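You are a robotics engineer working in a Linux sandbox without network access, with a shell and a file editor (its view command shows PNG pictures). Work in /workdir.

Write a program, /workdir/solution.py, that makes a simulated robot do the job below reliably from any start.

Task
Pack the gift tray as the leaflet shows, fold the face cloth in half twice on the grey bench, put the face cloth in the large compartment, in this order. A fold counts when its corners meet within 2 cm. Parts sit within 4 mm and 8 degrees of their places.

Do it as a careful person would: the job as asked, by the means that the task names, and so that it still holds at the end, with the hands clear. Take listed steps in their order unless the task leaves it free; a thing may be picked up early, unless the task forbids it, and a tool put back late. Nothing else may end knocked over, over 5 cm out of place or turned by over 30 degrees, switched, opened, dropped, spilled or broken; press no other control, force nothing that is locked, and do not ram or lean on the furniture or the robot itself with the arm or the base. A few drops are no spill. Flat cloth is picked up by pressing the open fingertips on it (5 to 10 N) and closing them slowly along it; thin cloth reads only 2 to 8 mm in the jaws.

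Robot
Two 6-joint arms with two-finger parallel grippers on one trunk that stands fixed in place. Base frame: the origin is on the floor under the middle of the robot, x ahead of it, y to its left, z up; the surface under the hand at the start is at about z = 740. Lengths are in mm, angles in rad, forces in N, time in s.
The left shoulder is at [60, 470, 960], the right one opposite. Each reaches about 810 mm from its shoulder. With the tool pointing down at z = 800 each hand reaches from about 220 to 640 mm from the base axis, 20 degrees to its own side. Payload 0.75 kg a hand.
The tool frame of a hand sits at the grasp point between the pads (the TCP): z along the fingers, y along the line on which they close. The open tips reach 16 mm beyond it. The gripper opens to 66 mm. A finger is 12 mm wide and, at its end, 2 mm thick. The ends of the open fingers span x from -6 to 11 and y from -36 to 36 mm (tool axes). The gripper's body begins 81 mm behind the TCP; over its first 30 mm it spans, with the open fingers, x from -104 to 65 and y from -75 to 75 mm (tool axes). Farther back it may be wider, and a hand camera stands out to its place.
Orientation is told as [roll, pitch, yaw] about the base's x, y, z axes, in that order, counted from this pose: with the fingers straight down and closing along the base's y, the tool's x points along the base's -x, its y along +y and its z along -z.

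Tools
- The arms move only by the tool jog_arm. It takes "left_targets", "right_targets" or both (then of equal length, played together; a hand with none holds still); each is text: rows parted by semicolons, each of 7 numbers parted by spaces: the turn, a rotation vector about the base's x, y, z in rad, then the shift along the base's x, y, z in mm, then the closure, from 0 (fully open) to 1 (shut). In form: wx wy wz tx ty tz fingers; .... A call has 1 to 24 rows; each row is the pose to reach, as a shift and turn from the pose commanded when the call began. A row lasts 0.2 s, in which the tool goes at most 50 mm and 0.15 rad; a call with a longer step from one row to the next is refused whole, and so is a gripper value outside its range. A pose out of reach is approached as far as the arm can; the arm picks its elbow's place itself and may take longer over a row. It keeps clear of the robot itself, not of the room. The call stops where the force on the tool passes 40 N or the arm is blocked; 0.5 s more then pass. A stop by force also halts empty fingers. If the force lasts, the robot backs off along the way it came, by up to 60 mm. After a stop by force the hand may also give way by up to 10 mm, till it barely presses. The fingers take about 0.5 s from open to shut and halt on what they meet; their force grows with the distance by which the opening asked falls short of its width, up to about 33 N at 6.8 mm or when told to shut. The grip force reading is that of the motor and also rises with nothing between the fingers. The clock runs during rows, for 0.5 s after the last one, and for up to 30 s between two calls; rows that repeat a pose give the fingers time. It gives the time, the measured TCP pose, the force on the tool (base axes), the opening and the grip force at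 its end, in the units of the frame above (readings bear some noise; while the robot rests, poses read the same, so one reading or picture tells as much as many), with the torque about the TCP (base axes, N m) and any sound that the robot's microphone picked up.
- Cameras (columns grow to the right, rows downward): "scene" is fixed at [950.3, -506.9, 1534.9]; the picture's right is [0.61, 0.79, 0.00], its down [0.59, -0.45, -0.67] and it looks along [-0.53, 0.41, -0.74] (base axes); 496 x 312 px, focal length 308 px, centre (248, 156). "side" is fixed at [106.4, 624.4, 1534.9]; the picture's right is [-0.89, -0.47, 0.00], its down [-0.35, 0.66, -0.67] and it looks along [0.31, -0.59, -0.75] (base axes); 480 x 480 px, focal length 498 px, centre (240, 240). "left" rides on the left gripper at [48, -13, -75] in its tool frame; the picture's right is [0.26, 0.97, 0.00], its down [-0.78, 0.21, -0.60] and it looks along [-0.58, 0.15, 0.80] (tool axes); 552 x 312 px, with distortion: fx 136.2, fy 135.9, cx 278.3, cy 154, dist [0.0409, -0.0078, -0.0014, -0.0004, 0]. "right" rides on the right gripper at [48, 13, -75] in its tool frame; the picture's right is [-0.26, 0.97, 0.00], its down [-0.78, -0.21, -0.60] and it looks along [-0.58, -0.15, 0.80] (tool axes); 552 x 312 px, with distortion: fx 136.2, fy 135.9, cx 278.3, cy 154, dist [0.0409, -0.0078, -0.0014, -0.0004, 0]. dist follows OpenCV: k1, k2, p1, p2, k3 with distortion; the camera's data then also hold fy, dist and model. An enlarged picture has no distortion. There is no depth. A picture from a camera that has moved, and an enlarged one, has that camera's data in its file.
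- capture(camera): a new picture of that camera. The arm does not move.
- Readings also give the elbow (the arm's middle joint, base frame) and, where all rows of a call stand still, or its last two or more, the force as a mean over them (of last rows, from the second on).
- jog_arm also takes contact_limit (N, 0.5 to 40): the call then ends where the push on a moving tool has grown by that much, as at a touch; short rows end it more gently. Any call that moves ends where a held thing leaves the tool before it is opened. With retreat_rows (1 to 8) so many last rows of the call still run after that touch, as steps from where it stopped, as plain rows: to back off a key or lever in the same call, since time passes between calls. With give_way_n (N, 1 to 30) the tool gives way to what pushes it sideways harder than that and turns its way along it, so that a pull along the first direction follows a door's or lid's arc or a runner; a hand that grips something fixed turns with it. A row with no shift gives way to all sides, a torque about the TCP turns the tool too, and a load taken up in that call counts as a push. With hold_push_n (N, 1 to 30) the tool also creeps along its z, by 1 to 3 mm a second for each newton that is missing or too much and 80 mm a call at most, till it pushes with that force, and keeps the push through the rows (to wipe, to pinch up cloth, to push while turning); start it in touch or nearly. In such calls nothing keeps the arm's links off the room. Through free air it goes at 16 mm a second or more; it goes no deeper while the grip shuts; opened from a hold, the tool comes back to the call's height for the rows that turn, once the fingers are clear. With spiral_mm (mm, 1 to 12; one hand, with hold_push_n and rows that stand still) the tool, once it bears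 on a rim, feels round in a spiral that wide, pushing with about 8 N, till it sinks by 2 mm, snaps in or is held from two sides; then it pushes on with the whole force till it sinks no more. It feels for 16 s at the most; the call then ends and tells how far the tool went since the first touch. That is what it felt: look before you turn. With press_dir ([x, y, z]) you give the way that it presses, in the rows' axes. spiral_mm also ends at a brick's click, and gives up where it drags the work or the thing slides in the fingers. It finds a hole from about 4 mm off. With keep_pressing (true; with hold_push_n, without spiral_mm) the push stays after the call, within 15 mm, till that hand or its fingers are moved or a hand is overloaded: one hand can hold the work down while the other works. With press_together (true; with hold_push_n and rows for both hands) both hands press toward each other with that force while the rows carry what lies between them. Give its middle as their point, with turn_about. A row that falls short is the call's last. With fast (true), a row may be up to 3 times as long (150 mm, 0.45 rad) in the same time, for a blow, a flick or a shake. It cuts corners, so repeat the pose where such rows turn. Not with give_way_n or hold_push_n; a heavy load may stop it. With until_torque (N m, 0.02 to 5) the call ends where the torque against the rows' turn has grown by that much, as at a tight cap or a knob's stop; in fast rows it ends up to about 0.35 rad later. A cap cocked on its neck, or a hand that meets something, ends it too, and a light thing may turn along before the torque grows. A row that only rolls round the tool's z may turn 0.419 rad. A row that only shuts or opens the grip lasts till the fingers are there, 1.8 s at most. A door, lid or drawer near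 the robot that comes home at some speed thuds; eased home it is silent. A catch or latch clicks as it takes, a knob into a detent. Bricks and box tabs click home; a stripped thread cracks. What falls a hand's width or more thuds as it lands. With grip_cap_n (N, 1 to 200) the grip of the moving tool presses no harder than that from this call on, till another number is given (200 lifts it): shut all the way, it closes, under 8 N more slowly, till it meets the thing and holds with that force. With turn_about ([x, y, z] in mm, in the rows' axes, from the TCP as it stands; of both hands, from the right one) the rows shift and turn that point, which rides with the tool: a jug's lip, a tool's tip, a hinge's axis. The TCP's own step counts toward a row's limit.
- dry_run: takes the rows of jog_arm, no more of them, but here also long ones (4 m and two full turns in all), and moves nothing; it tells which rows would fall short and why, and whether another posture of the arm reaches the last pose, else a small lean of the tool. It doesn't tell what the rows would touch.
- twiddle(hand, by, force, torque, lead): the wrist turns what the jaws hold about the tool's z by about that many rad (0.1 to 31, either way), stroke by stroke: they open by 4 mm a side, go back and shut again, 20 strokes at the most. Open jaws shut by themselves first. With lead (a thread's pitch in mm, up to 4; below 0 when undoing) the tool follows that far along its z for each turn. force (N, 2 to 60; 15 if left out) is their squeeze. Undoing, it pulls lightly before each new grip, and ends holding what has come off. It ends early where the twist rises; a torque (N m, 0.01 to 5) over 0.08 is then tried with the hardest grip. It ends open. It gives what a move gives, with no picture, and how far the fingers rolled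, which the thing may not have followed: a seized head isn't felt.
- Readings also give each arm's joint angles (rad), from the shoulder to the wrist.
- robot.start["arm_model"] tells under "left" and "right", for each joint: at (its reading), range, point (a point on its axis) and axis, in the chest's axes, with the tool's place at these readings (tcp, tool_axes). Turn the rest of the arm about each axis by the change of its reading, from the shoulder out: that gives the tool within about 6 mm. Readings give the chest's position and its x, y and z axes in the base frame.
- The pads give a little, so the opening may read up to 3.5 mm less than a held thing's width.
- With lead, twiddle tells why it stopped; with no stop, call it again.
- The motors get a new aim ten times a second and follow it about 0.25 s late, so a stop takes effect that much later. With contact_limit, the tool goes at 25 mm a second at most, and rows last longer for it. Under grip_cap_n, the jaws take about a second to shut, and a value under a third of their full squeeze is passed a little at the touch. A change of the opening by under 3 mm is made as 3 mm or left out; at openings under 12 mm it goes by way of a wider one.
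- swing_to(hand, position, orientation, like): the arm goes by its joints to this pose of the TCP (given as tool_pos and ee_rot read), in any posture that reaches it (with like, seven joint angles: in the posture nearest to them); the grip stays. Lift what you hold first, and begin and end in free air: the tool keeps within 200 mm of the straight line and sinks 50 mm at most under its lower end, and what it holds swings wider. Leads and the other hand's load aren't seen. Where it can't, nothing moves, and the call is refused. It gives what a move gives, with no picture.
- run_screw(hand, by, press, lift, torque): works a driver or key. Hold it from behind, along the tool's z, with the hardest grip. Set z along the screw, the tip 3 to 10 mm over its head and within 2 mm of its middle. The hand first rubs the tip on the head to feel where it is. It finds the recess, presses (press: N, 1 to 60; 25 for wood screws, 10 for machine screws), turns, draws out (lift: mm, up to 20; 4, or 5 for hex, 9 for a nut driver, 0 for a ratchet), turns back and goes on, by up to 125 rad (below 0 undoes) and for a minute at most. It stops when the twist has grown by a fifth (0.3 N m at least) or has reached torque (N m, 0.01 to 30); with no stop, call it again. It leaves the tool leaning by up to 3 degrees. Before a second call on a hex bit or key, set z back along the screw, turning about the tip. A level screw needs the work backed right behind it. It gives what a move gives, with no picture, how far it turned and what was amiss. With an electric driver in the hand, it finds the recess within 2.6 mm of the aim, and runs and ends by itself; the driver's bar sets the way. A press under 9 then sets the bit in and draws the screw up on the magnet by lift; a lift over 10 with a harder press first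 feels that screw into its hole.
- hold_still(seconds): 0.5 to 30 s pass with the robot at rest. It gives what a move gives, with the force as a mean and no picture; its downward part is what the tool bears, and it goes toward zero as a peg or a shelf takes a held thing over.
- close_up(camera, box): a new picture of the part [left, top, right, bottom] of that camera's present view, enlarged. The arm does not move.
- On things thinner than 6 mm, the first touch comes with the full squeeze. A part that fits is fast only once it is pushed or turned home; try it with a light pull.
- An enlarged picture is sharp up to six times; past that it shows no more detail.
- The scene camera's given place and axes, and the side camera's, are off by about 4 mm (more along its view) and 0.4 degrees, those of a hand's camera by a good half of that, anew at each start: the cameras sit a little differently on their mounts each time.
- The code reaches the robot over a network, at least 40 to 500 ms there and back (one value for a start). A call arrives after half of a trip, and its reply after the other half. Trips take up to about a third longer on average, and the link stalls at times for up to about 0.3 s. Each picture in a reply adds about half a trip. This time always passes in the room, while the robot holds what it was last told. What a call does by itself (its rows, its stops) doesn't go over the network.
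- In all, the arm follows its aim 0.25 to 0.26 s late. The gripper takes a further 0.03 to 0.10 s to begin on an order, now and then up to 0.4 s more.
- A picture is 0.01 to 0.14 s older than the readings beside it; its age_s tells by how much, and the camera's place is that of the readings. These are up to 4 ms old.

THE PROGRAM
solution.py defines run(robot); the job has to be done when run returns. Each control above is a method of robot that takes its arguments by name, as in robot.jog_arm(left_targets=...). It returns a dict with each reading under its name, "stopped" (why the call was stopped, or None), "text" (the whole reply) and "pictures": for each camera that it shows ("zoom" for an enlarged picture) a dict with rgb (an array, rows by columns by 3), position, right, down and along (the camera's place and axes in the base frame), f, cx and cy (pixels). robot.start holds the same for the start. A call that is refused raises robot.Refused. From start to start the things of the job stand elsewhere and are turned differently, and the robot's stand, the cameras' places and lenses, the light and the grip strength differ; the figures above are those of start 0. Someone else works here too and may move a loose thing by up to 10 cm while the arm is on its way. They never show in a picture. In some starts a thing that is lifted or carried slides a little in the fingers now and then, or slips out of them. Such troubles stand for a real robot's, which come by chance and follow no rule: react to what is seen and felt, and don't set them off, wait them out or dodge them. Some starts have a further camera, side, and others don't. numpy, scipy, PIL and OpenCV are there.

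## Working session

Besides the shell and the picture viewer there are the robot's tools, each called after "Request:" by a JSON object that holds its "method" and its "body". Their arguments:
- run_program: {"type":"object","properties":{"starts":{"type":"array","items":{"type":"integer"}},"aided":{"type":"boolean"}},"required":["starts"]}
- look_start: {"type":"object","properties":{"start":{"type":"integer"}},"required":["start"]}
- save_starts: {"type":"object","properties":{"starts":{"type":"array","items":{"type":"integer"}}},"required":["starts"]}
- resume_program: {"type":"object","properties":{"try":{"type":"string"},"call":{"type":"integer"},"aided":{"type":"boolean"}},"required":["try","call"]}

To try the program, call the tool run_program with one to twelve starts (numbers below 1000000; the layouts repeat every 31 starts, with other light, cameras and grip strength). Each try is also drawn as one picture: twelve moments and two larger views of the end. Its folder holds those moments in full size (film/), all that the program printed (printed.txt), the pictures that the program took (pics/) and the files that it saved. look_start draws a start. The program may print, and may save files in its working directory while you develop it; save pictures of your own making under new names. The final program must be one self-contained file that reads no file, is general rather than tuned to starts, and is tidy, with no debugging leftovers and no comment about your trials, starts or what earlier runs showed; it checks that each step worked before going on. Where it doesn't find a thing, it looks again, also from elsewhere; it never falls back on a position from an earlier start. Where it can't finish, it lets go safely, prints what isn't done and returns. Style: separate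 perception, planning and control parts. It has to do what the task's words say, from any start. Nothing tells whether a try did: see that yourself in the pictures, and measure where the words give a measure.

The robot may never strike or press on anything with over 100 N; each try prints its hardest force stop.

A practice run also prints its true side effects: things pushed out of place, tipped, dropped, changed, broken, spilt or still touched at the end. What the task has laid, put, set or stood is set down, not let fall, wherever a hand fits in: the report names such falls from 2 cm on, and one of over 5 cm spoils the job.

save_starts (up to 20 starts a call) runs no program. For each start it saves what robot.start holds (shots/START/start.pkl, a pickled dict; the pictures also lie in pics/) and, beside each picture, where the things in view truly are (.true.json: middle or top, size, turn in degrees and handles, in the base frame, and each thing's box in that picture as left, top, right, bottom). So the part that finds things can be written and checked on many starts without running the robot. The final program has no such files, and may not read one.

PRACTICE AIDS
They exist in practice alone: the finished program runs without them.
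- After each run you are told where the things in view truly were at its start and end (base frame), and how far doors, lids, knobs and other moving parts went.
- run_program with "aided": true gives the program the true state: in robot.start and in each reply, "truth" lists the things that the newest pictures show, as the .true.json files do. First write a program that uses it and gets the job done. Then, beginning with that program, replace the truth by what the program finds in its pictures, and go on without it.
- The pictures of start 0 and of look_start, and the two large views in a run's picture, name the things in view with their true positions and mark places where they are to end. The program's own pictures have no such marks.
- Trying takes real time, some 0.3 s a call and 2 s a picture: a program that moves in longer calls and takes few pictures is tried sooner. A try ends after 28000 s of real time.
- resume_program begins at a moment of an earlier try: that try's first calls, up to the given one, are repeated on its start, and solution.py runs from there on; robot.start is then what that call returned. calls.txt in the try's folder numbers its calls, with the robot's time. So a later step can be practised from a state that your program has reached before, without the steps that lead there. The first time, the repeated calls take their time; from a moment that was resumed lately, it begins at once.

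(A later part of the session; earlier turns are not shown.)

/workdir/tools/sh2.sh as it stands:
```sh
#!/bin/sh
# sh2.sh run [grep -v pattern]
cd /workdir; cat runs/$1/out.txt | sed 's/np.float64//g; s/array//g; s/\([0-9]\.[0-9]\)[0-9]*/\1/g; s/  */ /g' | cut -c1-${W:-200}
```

```bash
cd /workdir; python3 - <<'E'
import re,glob,collections,numpy as np
Q=collections.defaultdict(list)
for f in glob.glob('runs/0[12]*/out.txt'):
    if int(f[5:8])<14: continue
    for l in open(f):
        m=re.match(r"\s+fit n(\d+) (\w+) (\[.*?\]) q=\[(.*?)\]",l)
        if m:
            names=eval(m[3]); q=[float(x) for x in m[4].split()]
            for n,x in zip(names,q): Q[(n,len(names))].append(x)
for k,v in sorted(Q.items()): print(k,len(v),np.percentile(v,[1,5,10,25,50,75,95]).round(2))
E
ls runs
```

```text
(' dish', 1) 97 [0.38 0.5  0.56 0.8  0.9  0.96 0.99]
(' dish', 2) 42 [0.81 0.83 0.85 0.89 0.94 0.97 0.99]
(' rack', 1) 133 [0.05 0.36 0.64 0.89 0.93 0.97 0.98]
(' rack', 2) 38 [0.34 0.48 0.62 0.74 0.9  0.96 0.98]
(' soap', 1) 208 [0.26 0.35 0.43 0.59 0.71 0.86 0.94]
(' soap', 2) 117 [0.52 0.56 0.59 0.66 0.74 0.9  0.96]
(' tray', 1) 26 [0.62 0.94 0.96 0.96 0.99 0.99 1.  ]
(' tray', 2) 259 [0.45 0.78 0.82 0.88 0.96 0.99 1.  ]
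('light', 1) 148 [0.53 0.77 0.82 0.9  0.95 1.   1.  ]
('light', 2) 62 [0.57 0.61 0.78 0.88 0.94 0.98 1.  ]
('ngers', 1) 16 [0.94 0.96 0.96 0.98 0.98 1.   1.  ]
003_start3
004_start0
005_start15
005_start37
005_start4
006_start15
006_start4
006_start5
007_start15
008_start15
009_start25
009_start7
010_start15
010_start4
011_start15
012_start15
013_start15
014_start15
015_start15
016_start15
017_start15
018_start1
018_start11
018_start14
018_start23
019_start14
020_start14
021_start14
022_start14
023_start14
024_start14
025_start14
026_start14
027_start14
028_start14
029_start1
029_start2
029_start23
029_start6
030_start14
031_start14
032_start14
033_start14
034_start14
035_start14
036_start14
037_start14
038_start14
039_start14
040_start14
041_start14
042_start14
043_start14
044_start14
045_start14
046_start14
047_start14
048_start14
```

```bash
cd /workdir/runs; tools=../tools; ls 029_start2/f1[579]*.jpg 029_start2/f20*.jpg | tr '\n' ' '; ../tools/sh2.sh 029_start1 | grep -n "soap\|seated\|REVIEW\|LOST\|TROUBLE" | tail -32 | cut -c1-130
```

```text
029_start2/f153_056.jpg 029_start2/f157_057.jpg 029_start2/f172_061.jpg 029_start2/f172_062.jpg 029_start2/f172_063.jpg 029_start2/f177_064.jpg 029_start2/f190_067.jpg 029_start2/f192_068.jpg 029_start2/f192_069.jpg 029_start2/f196_070.jpg 029_start2/f196_071.jpg 029_start2/f199_072.jpg 029_start2/f199_073.jpg 029_start2/f203_074.jpg 029_start2/f203_075.jpg 029_start2/f207_076.jpg 029_start2/f207_077.jpg 66: fit n111 left [' soap'] q=[0.7] surprise 1 err [ 0.3 3.9 -0. ]
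68: fit n115 left [' soap'] q=[0.9] surprise 2 err [-0.5 4.7 0. ]
70: fit n118 left [' soap'] q=[0.9] surprise 0 err [-0.6 4.7 0. ]
72: down left guest soap [-1.2 -0.5 -1.1 0.0 -0. -0. ]
74: fit n123 left [' soap'] q=[0.6] surprise 0 err [2. 4.5 0.2]
75: fit n125 left [' soap'] q=[0.3] surprise 1 err [3.4 6.2 0.6]
76: fit n125 left [' soap'] q=[0.2] surprise 0 err [ 3.1 4.1 -1.8]
77: fit n125 left [' soap'] q=[0.1] surprise 0 err [ 3.2 2.9 -1.4]
80: fit n130 left [' soap'] q=[0.8] surprise 1 err [ 2.6 3.9 -0. ]
81: fit n133 right [' soap'] q=[0.9] surprise 1 err [ 2.5 4.3 -0. ]
83: fit n137 right [' soap'] q=[0.8] surprise 1 err [ 2.2 4.2 -0. ]
85: down right guest soap [-1.4 -0.7 -1.9 -0. 0.0 -0.0]
87: fit n143 right [' soap'] q=[0.9] surprise 0 err [1.8 4.7 0. ]
88: fit n145 right [' soap'] q=[0.9] surprise 0 err [5.3 2.2 0.4]
89: fit n145 right [' soap', ' tray'] q=[0.9 0.9] surprise 0 err [5.4 2.1 0.3] err [ 4.7 -1.4 -0.1]
91: fit n149 right [' soap'] q=[0.9] surprise 0 err [4.3 1.6 0.8]
92: fit n149 right [' soap', ' tray'] q=[0.9 0.9] surprise 1 err [4.2 1.6 1.1] err [ 4.6 -1.4 -0.1]
94: fit n152 right [' soap'] q=[0.9] surprise 0 err [5.4 2.1 1. ]
95: fit n152 right [' soap', ' tray'] q=[0.9 0.9] surprise 0 err [5.6 2.2 1.1] err [ 4.6 -1.4 -0.1]
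99: fit n157 right [' soap', ' tray'] q=[0.9 1. ] surprise 3 err [5.5 0.4 1.1] err [ 4.9 -1.9 -0.1]
100:seated [-0.4 2.8 2.3] [ 0.5 0.0 -0.0] 2.6
130:seated [-1.7 -1.0 2.5] [1.2 2.0 0.5] 3.3
159:seated [0.0 0.4 0.5] [ 0.1 -1.0 0.2] 0.8
161: fit n254 right [' soap', ' tray'] q=[0.2 0.4] surprise 1 err [ 8.9 0.2 -0.9] err [ 6.6 1. -0.1]
162: fit n254 right [' soap', ' tray'] q=[0.7 0.4] surprise 7 err [-0.3 0.8 -7.6] err [ 6.7 0.8 -0.1]
163:seated [-0.6 12.9 -6.0] [13.4 -0.7 -0.2 ] -0.5
164:REVIEW FAILED guest soap
165:LOST guest soap [ 353.5 -451.7 870.2 -0. -0.0 -0.0] 64.5
166: fit n258 right [' soap'] q=[0.9] surprise 4 err [ 0.9 -0.4 -0.8]
169:seated [ 0.2 -0.9 4.4] [-0.7 2.6 -0.1] 5.3
171:seated [-0.8 0.0 3.4] [-0.5 -1.4 0.0] 3.9
172:TROUBLE not found: guest soap
```

```bash
cd /workdir; ls; ls src exp tools; wc -l src/*; cat tools/final.sh tools/mkc.sh tools/var.sh
```

```text
__pycache__
an
exp
pics
runs
shots
solution.py
src
start0
tmp
tools
exp:
_state.py
base.py
c1.py
c2.py
c3.py
c4.py
c5.py
ck.py
dbg.py
e1.py
e2.py
e3.py
e4.py
e5.py
f1.py
f2.py
f3.py
f4.py
f5.py
f6.py
g1.py
g2.py
p1.py
p2.py
res.py
spy2.py

src:
a_geometry.py
b_models.py
c_perception.py
c_perception2.py
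d_planning.py
d_planning2.py
e_control.py
f_packing.py
g_folding.py
z_main.py

tools:
c.sh
final.sh
mk.sh
mkc.sh
mkx.sh
mont.py
sh2.sh
show.sh
state.py
var.sh
  180 src/a_geometry.py
   68 src/b_models.py
  410 src/c_perception.py
   69 src/c_perception2.py
  136 src/d_planning.py
   98 src/d_planning2.py
  146 src/e_control.py
  422 src/f_packing.py
  361 src/g_folding.py
   16 src/z_main.py
 1906 total
#!/bin/sh
cd /workdir; cat src/*.py | grep -v '#D$' | grep -v '^ *self\.log("' > ${1:-solution.py}; python3 -m py_compile ${1:-solution.py}
#!/bin/sh
cd /workdir
python3 - <<'PY'
import glob,pickle,zlib,base64,os
out=[]
for f in sorted(glob.glob('runs/*/ck_*.pkl'))[-150:]:
    d=pickle.load(open(f,'rb')); d['run']=f.split('/')[1]; out.append(d)
open('tmp/_cks.py','w').write('\nCKS=%r\n'%base64.b64encode(zlib.compress(pickle.dumps(out[::-1]))).decode())
PY
cat src/*.py exp/dbg.py exp/spy2.py tmp/_cks.py exp/ck.py "$@" > solution.py; python3 -m py_compile solution.py
#!/bin/sh
cd /workdir; echo "$1" > tmp/_var.py; tools/mkc.sh exp/g2.py tmp/_var.py
```

```bash
cd /workdir; cat src/a_geometry.py src/b_models.py
```

```text
"""Pack the gift tray, fold the face cloth twice and lay it in the large compartment.

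Lengths are in mm and angles in rad. A frame is a 4 x 4 matrix. A pose is the vector
[x, y, z, yaw, lean_x, lean_y] of the fingertips of a tool that points down but for its lean.
"""
import itertools

import cv2
import numpy as np
from scipy import ndimage
from scipy.spatial import ConvexHull
from scipy.spatial.transform import Rotation

BENCH = 740.0
HANDS = ("left", "right")


class Trouble(Exception):
    """A step that could not be done."""


# ======================================================================== geometry

UP = np.array([0.0, 0.0, 1.0])
TOOL_DOWN = np.diag([-1.0, 1.0, -1.0])
FINGERTIPS = np.array([3.3, 0.0, 16.0])
WRIST = np.array([0.0, 0.0, -200.0])


def turn(vector):
    return cv2.Rodrigues(np.array(vector, float))[0]


def turn_vector(axes):
    return Rotation.from_matrix(axes).as_rotvec()


def nearest_turn(matrix):
    u, _, v = np.linalg.svd(matrix)
    return u @ v


def norm(vector):
    return np.linalg.norm(vector, axis=-1)


def unit(vector):
    return vector / np.maximum(norm(vector), 1e-9)[..., None]


def cross(first, second):
    """The cross product of vectors in a plane."""
    return first[..., 0] * second[..., 1] - first[..., 1] * second[..., 0]


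def wrap(angle, period=2 * np.pi):
    return (angle + period / 2) % period - period / 2


def heading(angle):
    return np.array([np.cos(angle), np.sin(angle)])


def angle_of(vector):
    return np.arctan2(vector[1], vector[0])


def frame(origin, axes=np.eye(3)):
    result = np.eye(4)
    result[:3, :3], result[:3, 3] = axes, origin
    return result


def level_frame(x, y, z, yaw):
    return frame([x, y, z], turn(UP * yaw))


def nudge(change):
    """The frame of a small shift and turn."""
    return frame(change[:3], turn(change[3:6]))


def inverse(rigid):
    return frame(-rigid[:3, :3].T @ rigid[:3, 3], rigid[:3, :3].T)


def apply(rigid, points):
    return points @ rigid[:3, :3].T + rigid[:3, 3]


def yaw_of(rigid):
    return angle_of(rigid[:, 0])


def tilt_of(rigid):
    return np.arccos(np.clip(rigid[2, 2], -1, 1))


def make_pose(place, z, yaw, lean=(0.0, 0.0)):
    return np.array([place[0], place[1], z, yaw, lean[0], lean[1]])


def raised(pose, by):
    return pose + np.array([0, 0, by, 0, 0, 0])


def tool_frame(pose):
    axes = turn([pose[5], -pose[4], 0]) @ turn(UP * pose[3]) @ TOOL_DOWN
    return frame(pose[:3] - axes @ FINGERTIPS, axes)


def drawn_back(pose, by):
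    """The pose moved backward along the fingers."""
    return pose - np.r_[by * tool_frame(pose)[:3, 2], 0, 0, 0]


def wrist_of(pose):
    return apply(tool_frame(pose), WRIST)


def swung(pose, goal):
    """The pose with the goal's place and yaw that is reached from the given one by the wrist alone."""
    result = np.r_[goal[:2], pose[2], goal[3], pose[4:]]
    for _ in range(6):
        miss = wrist_of(result) - wrist_of(pose)
        result += np.r_[0, 0, -miss[2], 0, miss[:2] / norm(FINGERTIPS - WRIST)]
    return result


def pose_of(tool, near_yaw):
    pointing = tool[:3, 2]
    lean = unit(pointing[:2]) * np.arccos(np.clip(-pointing[2], -1, 1))
    yaw = angle_of((turn([-lean[1], lean[0], 0]) @ tool[:3, :3] @ TOOL_DOWN)[:, 0])
    return np.r_[apply(tool, FINGERTIPS), near_yaw + wrap(yaw - near_yaw), lean]


class Arm:
    """Kinematics of one arm."""

    JOINTS = [0, 1, 3, 4, 5, 6]

    def __init__(self, model, chest):
        self.zero = np.array(model["at"])[self.JOINTS]
        self.points = np.array(model["point"])[self.JOINTS] + chest
        self.axes = unit(np.array(model["axis"])[self.JOINTS])
        self.tool = frame(np.array(model["tcp"]) + chest, nearest_turn(np.array(model["tool_axes"]).T))
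        self.shoulder = self.points[1]

    def links(self, joints):
        link = np.eye(4)
        for point, axis, angle in zip(self.points, self.axes, joints - self.zero):
            axes = turn(axis * angle)
            link = link @ frame(point - axes @ point, axes)
            yield link

    def tool_at(self, joints):
        *_, last = self.links(joints)
        return last @ self.tool

    def joints_for(self, target, joints):
        """The joint angles near the given ones that bring the tool nearest to the target."""
        for _ in range(25):
            links = list(self.links(joints))
            tool = links[-1] @ self.tool
            miss = np.r_[target[:3, 3] - tool[:3, 3], 200 * turn_vector(target[:3, :3] @ tool[:3, :3].T)]
            if norm(miss) < 0.02:
                break
            axes = np.array([link[:3, :3] @ axis for link, axis in zip(links, self.axes)])
            points = np.array([apply(link, point) for link, point in zip(links, self.points)])
            slopes = np.hstack([np.cross(axes, tool[:3, 3] - points), 200 * axes]).T
            step = np.linalg.solve(slopes.T @ slopes + 25 * np.eye(6), slopes.T @ miss)
            joints = joints + step / max(1.0, abs(step).max() / 0.3)
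        return joints

    def bearing(self, place):
        return angle_of(np.asarray(place)[:2] - self.shoulder[:2])

    def stretch(self, pose):
        """How far the wrist is from the shoulder in this pose."""
        return norm(wrist_of(pose) - self.shoulder)


# ================================================================= the things' shapes

def block(x, y, z):
    """Corners of the box with these three ranges."""
    return np.array(list(itertools.product(x, y, z)), float)


def ring(radius, z, centre=(0.0, 0.0), count=32):
    return np.array([[*(centre + radius * heading(a)), z] for a in np.arange(count) * 2 * np.pi / count])


def rounded_block(length, width, height, corner, foot, brim):
    """Points of a box on z = 0 whose upright, lower and upper edges are rounded with these radii."""
    centres = itertools.product((corner - length / 2, length / 2 - corner), (corner - width / 2, width / 2 - corner))
    levels = [(z, radius * inset) for rise, inset in ((0, 1), (0.3, 0.3), (1, 0))
              for z, radius in ((rise * foot, foot), (height - rise * brim, brim))]
    points = np.vstack([ring(corner - inset, z, centre, 16) for centre in centres for z, inset in levels])
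    return points[ConvexHull(points).vertices]


def rim(length, width, z, centre=(0.0, 0.0)):
    """Points every few mm round a level rectangle."""
    xs, ys = (middle + np.linspace(-size / 2, size / 2, int(size / 3)) for middle, size in zip(centre, (length, width)))
    return np.vstack([block(xs, ys[[0, -1]], [z]), block(xs[[0, -1]], ys, [z])])


class Shape:
    """Convex pieces, and the mix of log red, green and blue that is higher inside them than around them.

    Steps of that mix outside its span come from shading or from other things.
    """

    def __init__(self, name, size, pieces, contrast, colours=(), hollows=(), span=(-9, 9)):
        self.name, self.size, self.pieces = name, np.array(size, float), pieces
        self.contrast, self.span, self.colours, self.hollows = np.array(contrast), span, colours, hollows

    @property
    def body(self):
        """Points whose hull is what the shape hides."""
        points = np.vstack(self.pieces)
        return np.vstack([points, points * [1, 1, 0]]) if self is LIGHT else points


def finger_pieces(gap):
    """The ends of both fingers, in the tool's frame."""
    finger = np.array([[-1.6, 0.2, 16], [8.2, 0.2, 16], [-1.6, 2.2, 16], [8.2, 2.2, 16],
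                       [-13, 3.3, -16], [14.4, 3.3, -16], [-13, 17.2, -16], [14.4, 17.2, -16]])
    return [(finger + [0, gap / 2, 0]) * [1, side, 1] for side in (1, -1)]


INSERT_TOP, TRAY_FLOOR, WELLS_X, WELLS_Y = 11.4, 4.0, -93.2, 79.5
LARGE_COMPARTMENT, COMPARTMENT_SIZE = np.array([50.0, 0.0, TRAY_FLOOR]), np.array([182.0, 212.0])
INSERT_WINDOW = [block((-141.5, -44.5), (-107, 107), [z]) for z in (INSERT_TOP, 28)]
TRAY_WALLS = np.vstack([rim(287, 217, 28), rim(100, 217, 28, (WELLS_X, 0))])
TRAY = Shape("gift tray", (290, 220, 28), [block((-145, 145), (-108.6, 108.6), (0, 28))], (0.4, 0, -1),
             ["brown", "teal", "pink"],
             [block((WELLS_X - 30.4, WELLS_X + 30.4), (-52.2, 52.2), [INSERT_TOP]),
              ring(20, INSERT_TOP, (WELLS_X, WELLS_Y)), ring(20, INSERT_TOP, (WELLS_X, -WELLS_Y))])
DISH = Shape("soap dish", (102, 58, 18), [rounded_block(102, 58, 18, 8.5, 5, 2)], (-1, 1, 0), ["teal"], span=(-0.02, 0.18))
RACK = Shape("slatted rack", (88, 48, 23),
             [block((-44, 44), (16 * side, 24 * side), (0, 16.5)) for side in (1, -1)]
             + [block((x - 4.8, x + 4.8), (-24, 24), (16.5, 23)) for x in np.linspace(-39.2, 39.2, 5)],
             (1, 0, -1), ["brown"])
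SOAP = Shape("guest soap", (66, 44, 22), [rounded_block(66, 44, 22, 3.5, 3, 3)], (1.2, -0.7, 0.5), ["pink"])
LIGHT = Shape("tea light", (38, 38, 24), [ring(18.9, 24)], (1, -1, 0), ["pink"])
FINGERS = Shape("fingers", (0, 0, 0), [], (-0.3, -0.3, -0.3))
```

```bash
cd /workdir; cat src/c_perception.py
```

```text
# ====================================================================== perception

class View:
    """An undistorted picture with its camera's data."""

    def __init__(self, camera, picture, joints=None, opening=None):
        self.camera, self.joints, self.opening = camera, joints, opening
        self.read_frame = camera_frame(picture)
        self.focal, self.centre = picture["f"], np.array([picture["cx"], picture["cy"]]) - 0.5
        self.rgb = cv2.GaussianBlur(picture["rgb"].astype(np.float32), (0, 0), 0.7)
        self.log = np.log(self.rgb + 12)
        tint = np.ptp(self.log, axis=2)
        level = self.log.mean(axis=2)
        self.white = np.median(self.log[(tint < max(0.16, np.percentile(tint, 3))) & (level > 4.3)]
                               if ((tint < 0.16) & (level > 4.3)).mean() > 0.03 else np.full((1, 3), 5.0), axis=0)
        dark = (level < min(self.white.mean() - 0.62, 4.35)) & (tint < 0.2)
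        self.robot = cv2.dilate(cv2.morphologyEx(dark.astype(np.uint8), cv2.MORPH_OPEN, np.ones((5, 5))),
                                np.ones((5, 5)))

    def pixels(self, points):
        """Where points in the camera's axes show."""
        return self.centre + self.focal * points[..., :2] / np.maximum(points[..., 2:], 1.0)

    def sample(self, image, pixels):
        """The image at these pixels; NaN outside it."""
        maps = pixels.astype(np.float32)
        return cv2.remap(image.astype(np.float32), maps[..., 0], maps[..., 1], cv2.INTER_LINEAR,
                         borderMode=cv2.BORDER_CONSTANT, borderValue=(np.nan,) * 4)

    def coloured(self, colours):
        """Mask of the pixels of some colour classes."""
        log = cv2.GaussianBlur(self.log, (0, 0), 0.7) - self.white
        red, blue, level = log[..., 0] - log[..., 1], log[..., 2] - log[..., 1], log.mean(axis=2)
        masks = {"teal": (red < -0.13) & (blue > -0.2) & (blue < 0.1),
                 "brown": (red - blue > 0.24) & (red > 0.06) & (blue < -0.11) & (blue < -0.6 * red),
                 "pink": (red > 0.11) & (blue > -0.4 * red - 0.05) & (blue < 0.55 * red),
                 "purple": (blue > 0.14) & (red > 0.06) & (blue > 0.9 * red)}
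        return np.any([masks[colour] for colour in colours], axis=0) & (level > -1.45)


def camera_frame(picture):
    return frame(picture["position"], nearest_turn(np.array([picture[k] for k in ("right", "down", "along")]).T))


class Plan:
    """A map of the bench as seen from above."""

    def __init__(self, low, high, cell):
        self.low, self.cell = np.array(low, float), cell
        self.places = np.stack(np.meshgrid(*(np.arange(a, b, cell) for a, b in zip(low, high))), axis=-1)

    def drawn(self, view, camera, image, z):
        """The image laid on the level z; NaN where the view does not reach."""
        points = np.concatenate([self.places, np.full(self.places.shape[:2] + (1,), z)], axis=-1)
        return view.sample(image, view.pixels(apply(inverse(camera), points)).clip(-9, 9999))

    def disc(self, diameter):
        return cv2.getStructuringElement(cv2.MORPH_ELLIPSE, (int(diameter / self.cell) | 1,) * 2)

    def outlines(self, mask):
        """The outlines of the mask's patches, the largest first."""
        found = cv2.findContours(mask.astype(np.uint8), cv2.RETR_EXTERNAL, cv2.CHAIN_APPROX_NONE)[0]
        return [self.low + self.cell * c[:, 0] for c in sorted(found, key=cv2.contourArea, reverse=True)]


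def stencils(shape, yaw, cell):
    """Pairs of masks: where the shape's colour should show from above, and where it should not."""
    border = 20 if shape is TRAY else 11
    half = int((norm(shape.size[:2]) / 2 + border) / cell) + 1
    grid = np.stack(np.meshgrid(*[np.arange(-half, half + 1) * cell] * 2), axis=-1)
    x, y = grid @ heading(yaw), grid @ heading(yaw + np.pi / 2)
    beyond = norm(grid) - 19 if shape is LIGHT else np.maximum(abs(x) - shape.size[0] / 2, abs(y) - shape.size[1] / 2)
    inside, outside = beyond < -1, (beyond > 3) & (beyond < border)
    if shape is not TRAY:
        return [(inside, outside)]
    insert = (abs(x - WELLS_X) < 46) & (abs(y) < 104)
    cut_out = (abs(x - WELLS_X) < 27) & (abs(y) < 49)
    return [(inside & ~insert, outside), (cut_out, insert & (abs(x - WELLS_X) > 30))]


def sightings(view, camera, shape, low, high, count=3):
    """Places in an area that look like the shape, as (score, place, yaw), the likeliest first."""
    margin = shape.size[0] / 2 + 25
    plan = Plan(np.asarray(low) - margin, np.asarray(high) + margin, 5.0 if shape is TRAY else 2.5)
    z = BENCH + shape.size[2] * (1.0 if shape is LIGHT else 0.5)
    seen = (plan.drawn(view, camera, view.robot, z) < 0.5).astype(np.float32)
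    mask = (plan.drawn(view, camera, view.coloured(shape.colours), z) > 0.5).astype(np.float32)
    if shape is not TRAY:
        mask = cv2.morphologyEx(mask, cv2.MORPH_CLOSE, plan.disc(17))

    def share(stencil):
        kernel = (stencil / stencil.sum()).astype(np.float32)
        visible, coloured = (cv2.filter2D(image, -1, kernel, borderType=cv2.BORDER_CONSTANT)
                             for image in (seen, mask * seen))
        return (coloured + 0.15 * (1 - visible)) / (visible + 0.3 * (1 - visible))

    yaws = [0.0] if shape is LIGHT else np.radians(np.arange(0, 360 if shape is TRAY else 180, 7.5))
    scores = [np.mean([share(inside) - share(outside) for inside, outside in stencils(shape, yaw, plan.cell)], axis=0)
              for yaw in yaws]
    best, which = np.max(scores, axis=0), np.argmax(scores, axis=0)
    best[~((plan.places >= low) & (plan.places <= high)).all(axis=2)] = 0
    result = []
    while len(result) < count and best.max() > 0.42:
        peak = np.unravel_index(best.argmax(), best.shape)
        result.append((best[peak], plan.places[peak], yaws[which[peak]]))
        best[norm(plan.places - plan.places[peak]) < 0.45 * (shape.size[0] + shape.size[1])] = 0
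    return result


def covered_bench(world, views, plan, colours):
    """Mask of the cells that show one of the colours in some view and bare bench in none."""
    result = np.zeros(plan.places.shape[:2], bool)
    for z in (BENCH + 3, BENCH + 22):
        taken, bare = np.zeros_like(result), np.zeros_like(result)
        for view in views:
            camera = world.camera(view)
            shown = plan.drawn(view, camera, view.coloured(colours), z)
            taken |= shown > 0.5
            bare |= (shown < 0.5) & (plan.drawn(view, camera, view.robot, z) < 0.5)
        result |= taken & ~bare
    return cv2.morphologyEx(result.astype(np.uint8), cv2.MORPH_OPEN, plan.disc(12)) > 0


def flat_outline(piece, to_camera):
    """The piece's corners that make its outline, in order, and where they lie in the picture plane."""
    points = apply(to_camera, piece)
    flat = points[:, :2] / np.maximum(points[:, 2:], 1.0)
    order = cv2.convexHull((flat * 1000).astype(np.float32), returnPoints=False)[:, 0]
    return piece[order], flat[order]


def covered(flat_points, outline, margin=0.0):
    """Which points of the picture plane lie within a convex outline."""
    sides = unit(np.roll(outline, -1, axis=0) - outline)
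    return (cross(sides, flat_points[:, None] - outline) > -margin).all(axis=1)


def rim_points(piece, to_camera, spacing):
    """Points along the piece's outline, with their places and outward normals in the picture plane."""
    corners, flat = flat_outline(piece, to_camera)
    following = np.roll(corners, -1, axis=0)
    lengths = np.maximum(norm(following - corners), 1e-6)
    ends = np.cumsum(lengths)
    along = np.arange(spacing / 2, ends[-1], spacing)
    side = np.searchsorted(ends, along)
    points = following[side] + (corners - following)[side] * ((ends[side] - along) / lengths[side])[:, None]
    tangents = unit(np.roll(flat, -1, axis=0) - flat)[side]
    seen = apply(to_camera, points)
    ahead = seen[:, 2] > 15
    return points[ahead], seen[ahead, :2] / seen[ahead, 2:], (tangents[:, ::-1] * [1, -1])[ahead]


def visible_rims(view, thing, to_camera, screens):
    """Points of the thing's outline that nothing hides, with their outward normals in the picture."""
    shape = thing.shape
    pieces = finger_pieces(view.opening) if shape is FINGERS else shape.pieces
    outlines = [flat_outline(piece, to_camera)[1] for piece in pieces]
    pixel = 1 / view.focal
    groups = []
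    for k, piece in enumerate(pieces):
        points, flat, normals = rim_points(piece, to_camera, 1.2 if shape is FINGERS else shape.size[1] / 30)
        free = points[:, 2] > (-12 if shape is FINGERS else thing.sunk - 0.1)
        for other in outlines[:k] + outlines[k + 1:]:
            free &= ~covered(flat + 3 * pixel * normals, other, 1.5 * pixel)
        groups.append((points[free], flat[free], normals[free]))
    if shape is TRAY:
        floor, brim = INSERT_WINDOW
        for piece, window, sign in [(floor, brim, -1), (brim, floor, -1)] + [(cut, brim, 1) for cut in shape.hollows]:
            points, flat, normals = rim_points(piece, to_camera, 3.0 if sign > 0 else 5.0)
            free = covered(flat, flat_outline(window, to_camera)[1], -3 * pixel)
            groups.append((points[free], flat[free], sign * normals[free]))
    points, flat, normals = (np.concatenate(column) for column in zip(*groups))
    pixels = view.centre + view.focal * flat
    free = ((pixels > 6) & (pixels < np.array(view.robot.shape[::-1]) - 7)).all(axis=1)
    for screen in screens:
        free &= ~covered(flat, screen, 4 * pixel)
    if shape is not FINGERS:
        free[free] = view.robot[tuple(pixels[free].round().astype(int).T[::-1])] == 0
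    return points[free], pixels[free], normals[free]


def find_edges(view, shape, pixels, normals, reach):
    """How far along each normal the shape's edge lies, in pixels; NaN where none shows within reach."""
    offsets = np.arange(-np.ceil(reach.max()) - 5, np.ceil(reach.max()) + 5.1, 0.5)
    lines = pixels[:, None] + offsets[:, None] * normals[:, None]
    profile = view.sample(((view.log - view.white) @ shape.contrast).clip(*shape.span), lines)
    if shape is not FINGERS:
        profile[~(view.sample(view.robot, lines) < 0.5)] = np.nan
    smooth = ndimage.uniform_filter1d(np.nan_to_num(profile), 4, axis=1) + 0 * profile
    steps = np.nan_to_num(smooth[:, 6:-14] + smooth[:, 7:-13] - smooth[:, 14:-6] - smooth[:, 15:-5]) / 2
    middles = offsets[10:-10]
    steps[abs(middles) > reach[:, None] + 0.5] = 0
    best = np.argmax(steps * np.exp(-0.5 * (middles / reach[:, None]) ** 2), axis=1)
    rows = np.arange(len(pixels))
    colours = np.nan_to_num(view.sample(view.rgb, lines))[rows[:, None], best[:, None] + np.arange(4, 17)]
    across = colours[:, :2].mean(axis=1) - colours[:, -2:].mean(axis=1)
    slopes = np.einsum("nkc,nc->nk", -np.diff(colours, axis=1), across)
    slopes = np.maximum(slopes - 0.3 * slopes.max(axis=1, keepdims=True), 0) + 1e-9
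    fine = slopes @ np.arange(-2.75, 3, 0.5) / slopes.sum(axis=1)
    return np.where(steps[rows, best] > 0.07, middles[best] + fine, np.nan)


class Belief:
    """A Gaussian over named blocks of small corrections."""

    def __init__(self):
        self.blocks, self.mean, self.spread = {}, np.zeros(0), np.zeros((0, 0))

    def fade(self, name, keep, deviations):
        """Keeps a share of what is known of a block and adds fresh doubt."""
        if name not in self.blocks:
            self.blocks[name] = len(self.mean) + np.arange(len(deviations))
            self.mean = np.pad(self.mean, (0, len(deviations)))
            self.spread = np.pad(self.spread, (0, len(deviations)))
        index = self.blocks[name]
        self.mean[index] *= keep
        self.spread[index] *= keep
        self.spread[:, index] *= keep
        self.spread[index, index] += np.square(deviations)


class Thing:
    """A thing's place: in the base frame, or in the tool's frame of the hand that holds it.

    sunk is how deep it sits in something else; contents gives the places, in its frame, of the things in it.
    """

    def __init__(self, shape):
        self.shape, self.base, self.holder = shape, None, None
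        self.sunk, self.contents = 0.0, {}


class World:
    """What is known of the arms' errors and the things' places, and its upkeep from pictures."""

    JOINT_ERROR = np.radians([1.2, 1.0, 1.2, 3.0, 2.0, 2.0])
    JOINT_PLAY = np.radians([0.08, 0.08, 0.1, 0.2, 0.2, 0.2])
    MOUNT_ERROR = [2.5, 2.5, 2.5, 0.003, 0.003, 0.003]

    def __init__(self, start):
        self.arms = {hand: Arm(start["arm_model"][hand], np.array(start["chest position"])) for hand in HANDS}
        self.joints = {hand: np.array(start[hand + "_joint angles"])[Arm.JOINTS] for hand in HANDS}
        self.openings = {hand: start[hand + "_opening"] for hand in HANDS}
        self.mounts = {hand: inverse(self.arms[hand].tool_at(self.joints[hand]))
                       @ camera_frame(start["pictures"][hand]) for hand in HANDS}
        self.belief = Belief()
        self.belief.fade("scene", 0, [4, 4, 6, 0.007, 0.007, 0.007])
        for hand in HANDS:
            self.belief.fade((hand, "joints"), 0, self.JOINT_ERROR)
            self.belief.fade((hand, "play"), 0, self.JOINT_PLAY)
            self.belief.fade((hand, "mount"), 0, self.MOUNT_ERROR)

    def part(self, name, mean=None):
        return (self.belief.mean if mean is None else mean)[self.belief.blocks[name]]

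    def joint_offsets(self, hand, mean=None):
        return self.part((hand, "joints"), mean) + self.part((hand, "play"), mean)

    def arm_moved(self, hand, joints):
        """Takes a new reading; joints that have moved may sit differently in their play."""
        moved = norm(joints - self.joints[hand])
        keep = np.exp(-moved / 0.25)
        self.belief.fade((hand, "play"), keep, self.JOINT_PLAY * np.sqrt(1 - keep ** 2))
        self.belief.fade((hand, "joints"), 1, np.full(6, 0.0012 * np.sqrt(moved)))
        self.joints[hand] = joints

    def tool(self, hand):
        return self.arms[hand].tool_at(self.joints[hand] + self.joint_offsets(hand))

    def camera(self, view, mean=None):
        if view.camera not in HANDS:
            return view.read_frame @ nudge(self.part(view.camera, mean))
        arm = self.arms[view.camera]
        error = arm.tool_at(view.joints + self.joint_offsets(view.camera, mean)) @ inverse(arm.tool_at(view.joints))
        return error @ view.read_frame @ nudge(self.part((view.camera, "mount"), mean))

    def place_of(self, thing):
        own = thing.base @ nudge(self.part(thing))
        return self.tool(thing.holder) @ own if thing.holder else own

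    def put(self, thing, base, deviations, holder=None, sunk=0.0):
        thing.base, thing.holder, thing.sunk = base, holder, sunk
        self.belief.fade(thing, 0, deviations)

    def lay(self, thing, place, yaw, doubt, z=BENCH):
        """Notes that the thing lies level at about this place."""
        self.put(thing, level_frame(*place, z, yaw), [doubt, doubt, 0.2, 0.002, 0.002, min(doubt / 60, 0.3)])

    def jostled(self, thing):
        """Notes that the thing may have been pushed a little."""
        self.belief.fade(thing, 1, [2.5, 2.5, 0, 0, 0, 0.012])

    def to_camera(self, view, things, mean):
        """Each thing's frame in the camera's axes."""
        from_base = inverse(self.camera(view, mean))
        result = []
        for thing in things:
            own = np.eye(4) if thing.shape is FINGERS else thing.base @ nudge(self.part(thing, mean))
            if thing.holder or thing.shape is FINGERS:
                result.append(inverse(self.mounts[view.camera] @ nudge(self.part((view.camera, "mount"), mean))) @ own)
            else:
                result.append(from_base @ own)
        return result

    def fit(self, view, things, reaches, guess=None):
        """Fits the things' outlines, given from front to back, to the picture's edges.

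        Returns the new mean and spread and, for each thing, the share of its outline that was found.
        """
        names = [(view.camera, kind) for kind in ("joints", "play", "mount")] if view.camera in HANDS else [view.camera]
        index = np.concatenate([self.belief.blocks[name] for name in names + things if name in self.belief.blocks])
        prior = np.linalg.inv(self.belief.spread)
        mean = self.belief.mean.copy() if guess is None else guess
        for reach in reaches:
            edges = self.edges(view, things, mean, reach)
            found = np.concatenate([~np.isnan(edge[3]) for edge in edges])
            doubt, wide = (np.concatenate([edge[k] for edge in edges]) for k in (4, 5))
            misses = self.misses(view, things, edges, mean)
            slopes = np.zeros((len(misses), len(mean)))
            for k in index:
                slopes[:, k] = (self.misses(view, things, edges, mean + 1e-5 * np.eye(len(mean))[k]) - misses) / 1e-5
            step = np.zeros(len(mean))
            for scale in np.maximum([wide, wide / 2, wide / 3, wide / 4], 0.7):
                weights = found / (1 + ((misses + slopes @ step) / scale) ** 2) ** 2 / doubt ** 2
                information = prior + slopes.T * weights @ slopes
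                step = np.linalg.solve(information, prior @ (self.belief.mean - mean) - slopes.T @ (weights * misses))
            mean = mean + step
        close = np.split(found & (abs(misses + slopes @ step) < 1.5), np.cumsum([len(e[0]) for e in edges])[:-1])
        return mean, np.linalg.inv(information), [part.sum() / max(len(part), 25) for part in close]

    def edges(self, view, things, mean, reach):
        result, screens = [], []
        if view.camera in HANDS and things[0].shape is not FINGERS:
            to_camera = self.to_camera(view, [Thing(FINGERS)], mean)[0]
            screens = [flat_outline(piece, to_camera)[1] for piece in finger_pieces(view.opening)]
        for thing, to_camera in zip(things, self.to_camera(view, things, mean)):
            screens += [flat_outline(other.shape.body, to_camera @ place)[1] for other, place in thing.contents.items()]
            points, pixels, normals = visible_rims(view, thing, to_camera, screens)
            scale = view.focal / apply(to_camera, points)[:, 2]
            wide = np.clip(reach * scale, 2.5, 45)
            offsets = find_edges(view, thing.shape, pixels, normals, wide) if len(points) else np.zeros(0)
            doubt = np.hypot(0.35, 0.2 * scale) * np.sqrt(1 + len(points) / 12)
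            result.append((points, pixels, normals, offsets, doubt, wide))
            if thing.shape is not FINGERS:
                screens.append(flat_outline(thing.shape.body, to_camera)[1])
        return result

    def misses(self, view, things, edges, mean):
        return np.concatenate([((view.pixels(apply(to_camera, points)) - pixels) * normals).sum(axis=1)
                               - np.nan_to_num(offsets) for to_camera, (points, pixels, normals, offsets, *_)
                               in zip(self.to_camera(view, things, mean), edges)])

    def update(self, view, things, reach, guess=None, least=0.5):
        """Takes the fit in if every thing was found within reach and the result is believable."""
        reaches = [reach, *np.geomspace(reach, 1.0, int(2 * np.log(reach)) + 2), 0.5]
        mean, spread, shares = self.fit(view, things, reaches, guess)
        change = mean - self.belief.mean
        if min(shares) < least or change @ np.linalg.solve(self.belief.spread, change) > 60:
            return False
        self.belief.mean, self.belief.spread = mean, (spread + spread.T) / 2
        return True

    def update_at(self, view, thing, place, yaw, level=True):
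        """Updates with a thing that was sighted, moved or not: level on the bench, or else lying on something."""
        before = (thing.base, self.belief.mean.copy(), self.belief.spread.copy())
        period = 2 * np.pi if thing.shape is TRAY else np.pi
        turned = 0.0 if thing.shape is LIGHT else wrap(yaw - yaw_of(thing.base), period)
        guess = self.belief.mean.copy()
        guess[self.belief.blocks[thing]] = [*apply(inverse(thing.base), np.array([*place, BENCH]))[:2], 0, 0, 0, turned]
        if level and abs(thing.base[2, 3] - BENCH) < 1 and self.update(view, [thing], 8, guess):
            return True
        if level:
            self.lay(thing, place, yaw, 20)
        else:
            eye, spot = self.camera(view)[:3, 3], np.array([*place, BENCH + thing.shape.size[2] / 2])
            spot += (eye - spot) * 12 / (eye[2] - spot[2])
            self.put(thing, level_frame(*spot[:2], BENCH + 12, yaw), [12, 12, 9, 0.2, 0.2, 0.25])
        if self.update(view, [thing], 8):
            return True
        thing.base, self.belief.mean, self.belief.spread = before
        return False

    def outline_points(self, thing):
        half = thing.shape.size / 2
        return apply(self.place_of(thing), block((-half[0], half[0]), (-half[1], half[1]), (0, 2 * half[2])))


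class Eyes:
    """Takes pictures."""

    def __init__(self, robot, world):
        self.robot, self.world = robot, world

    def look(self, camera, points=None, margin=12):
        """A picture of the camera's whole view, or of the part in which the points show."""
        first = self.robot.start["pictures"][camera]
        size = np.array(first["rgb"].shape[1::-1], float)
        low, high = np.zeros(2), size
        if points is not None:
            place = self.world.tool(camera) @ self.world.mounts[camera] if camera in HANDS else camera_frame(first)
            seen = apply(inverse(place), points)
            pixels = [first["cx"], first["cy"]] + first["f"] * seen[:, :2] / np.maximum(seen[:, 2:], 10)
            low, high = (pixels.min(axis=0) - margin).clip(0, size), (pixels.max(axis=0) + margin).clip(0, size)
            half = size / 2 * np.clip(max((high - low) / size), 0.3, 1.0)
            middle = ((low + high) / 2).clip(half, size - half)
            low, high = middle - half, middle + half
        reply = self.robot.close_up(camera=camera, box=[round(float(value), 1) for value in (*low, *high)])
        return View(camera, reply["pictures"]["zoom"], self.world.joints.get(camera), self.world.openings.get(camera))
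```

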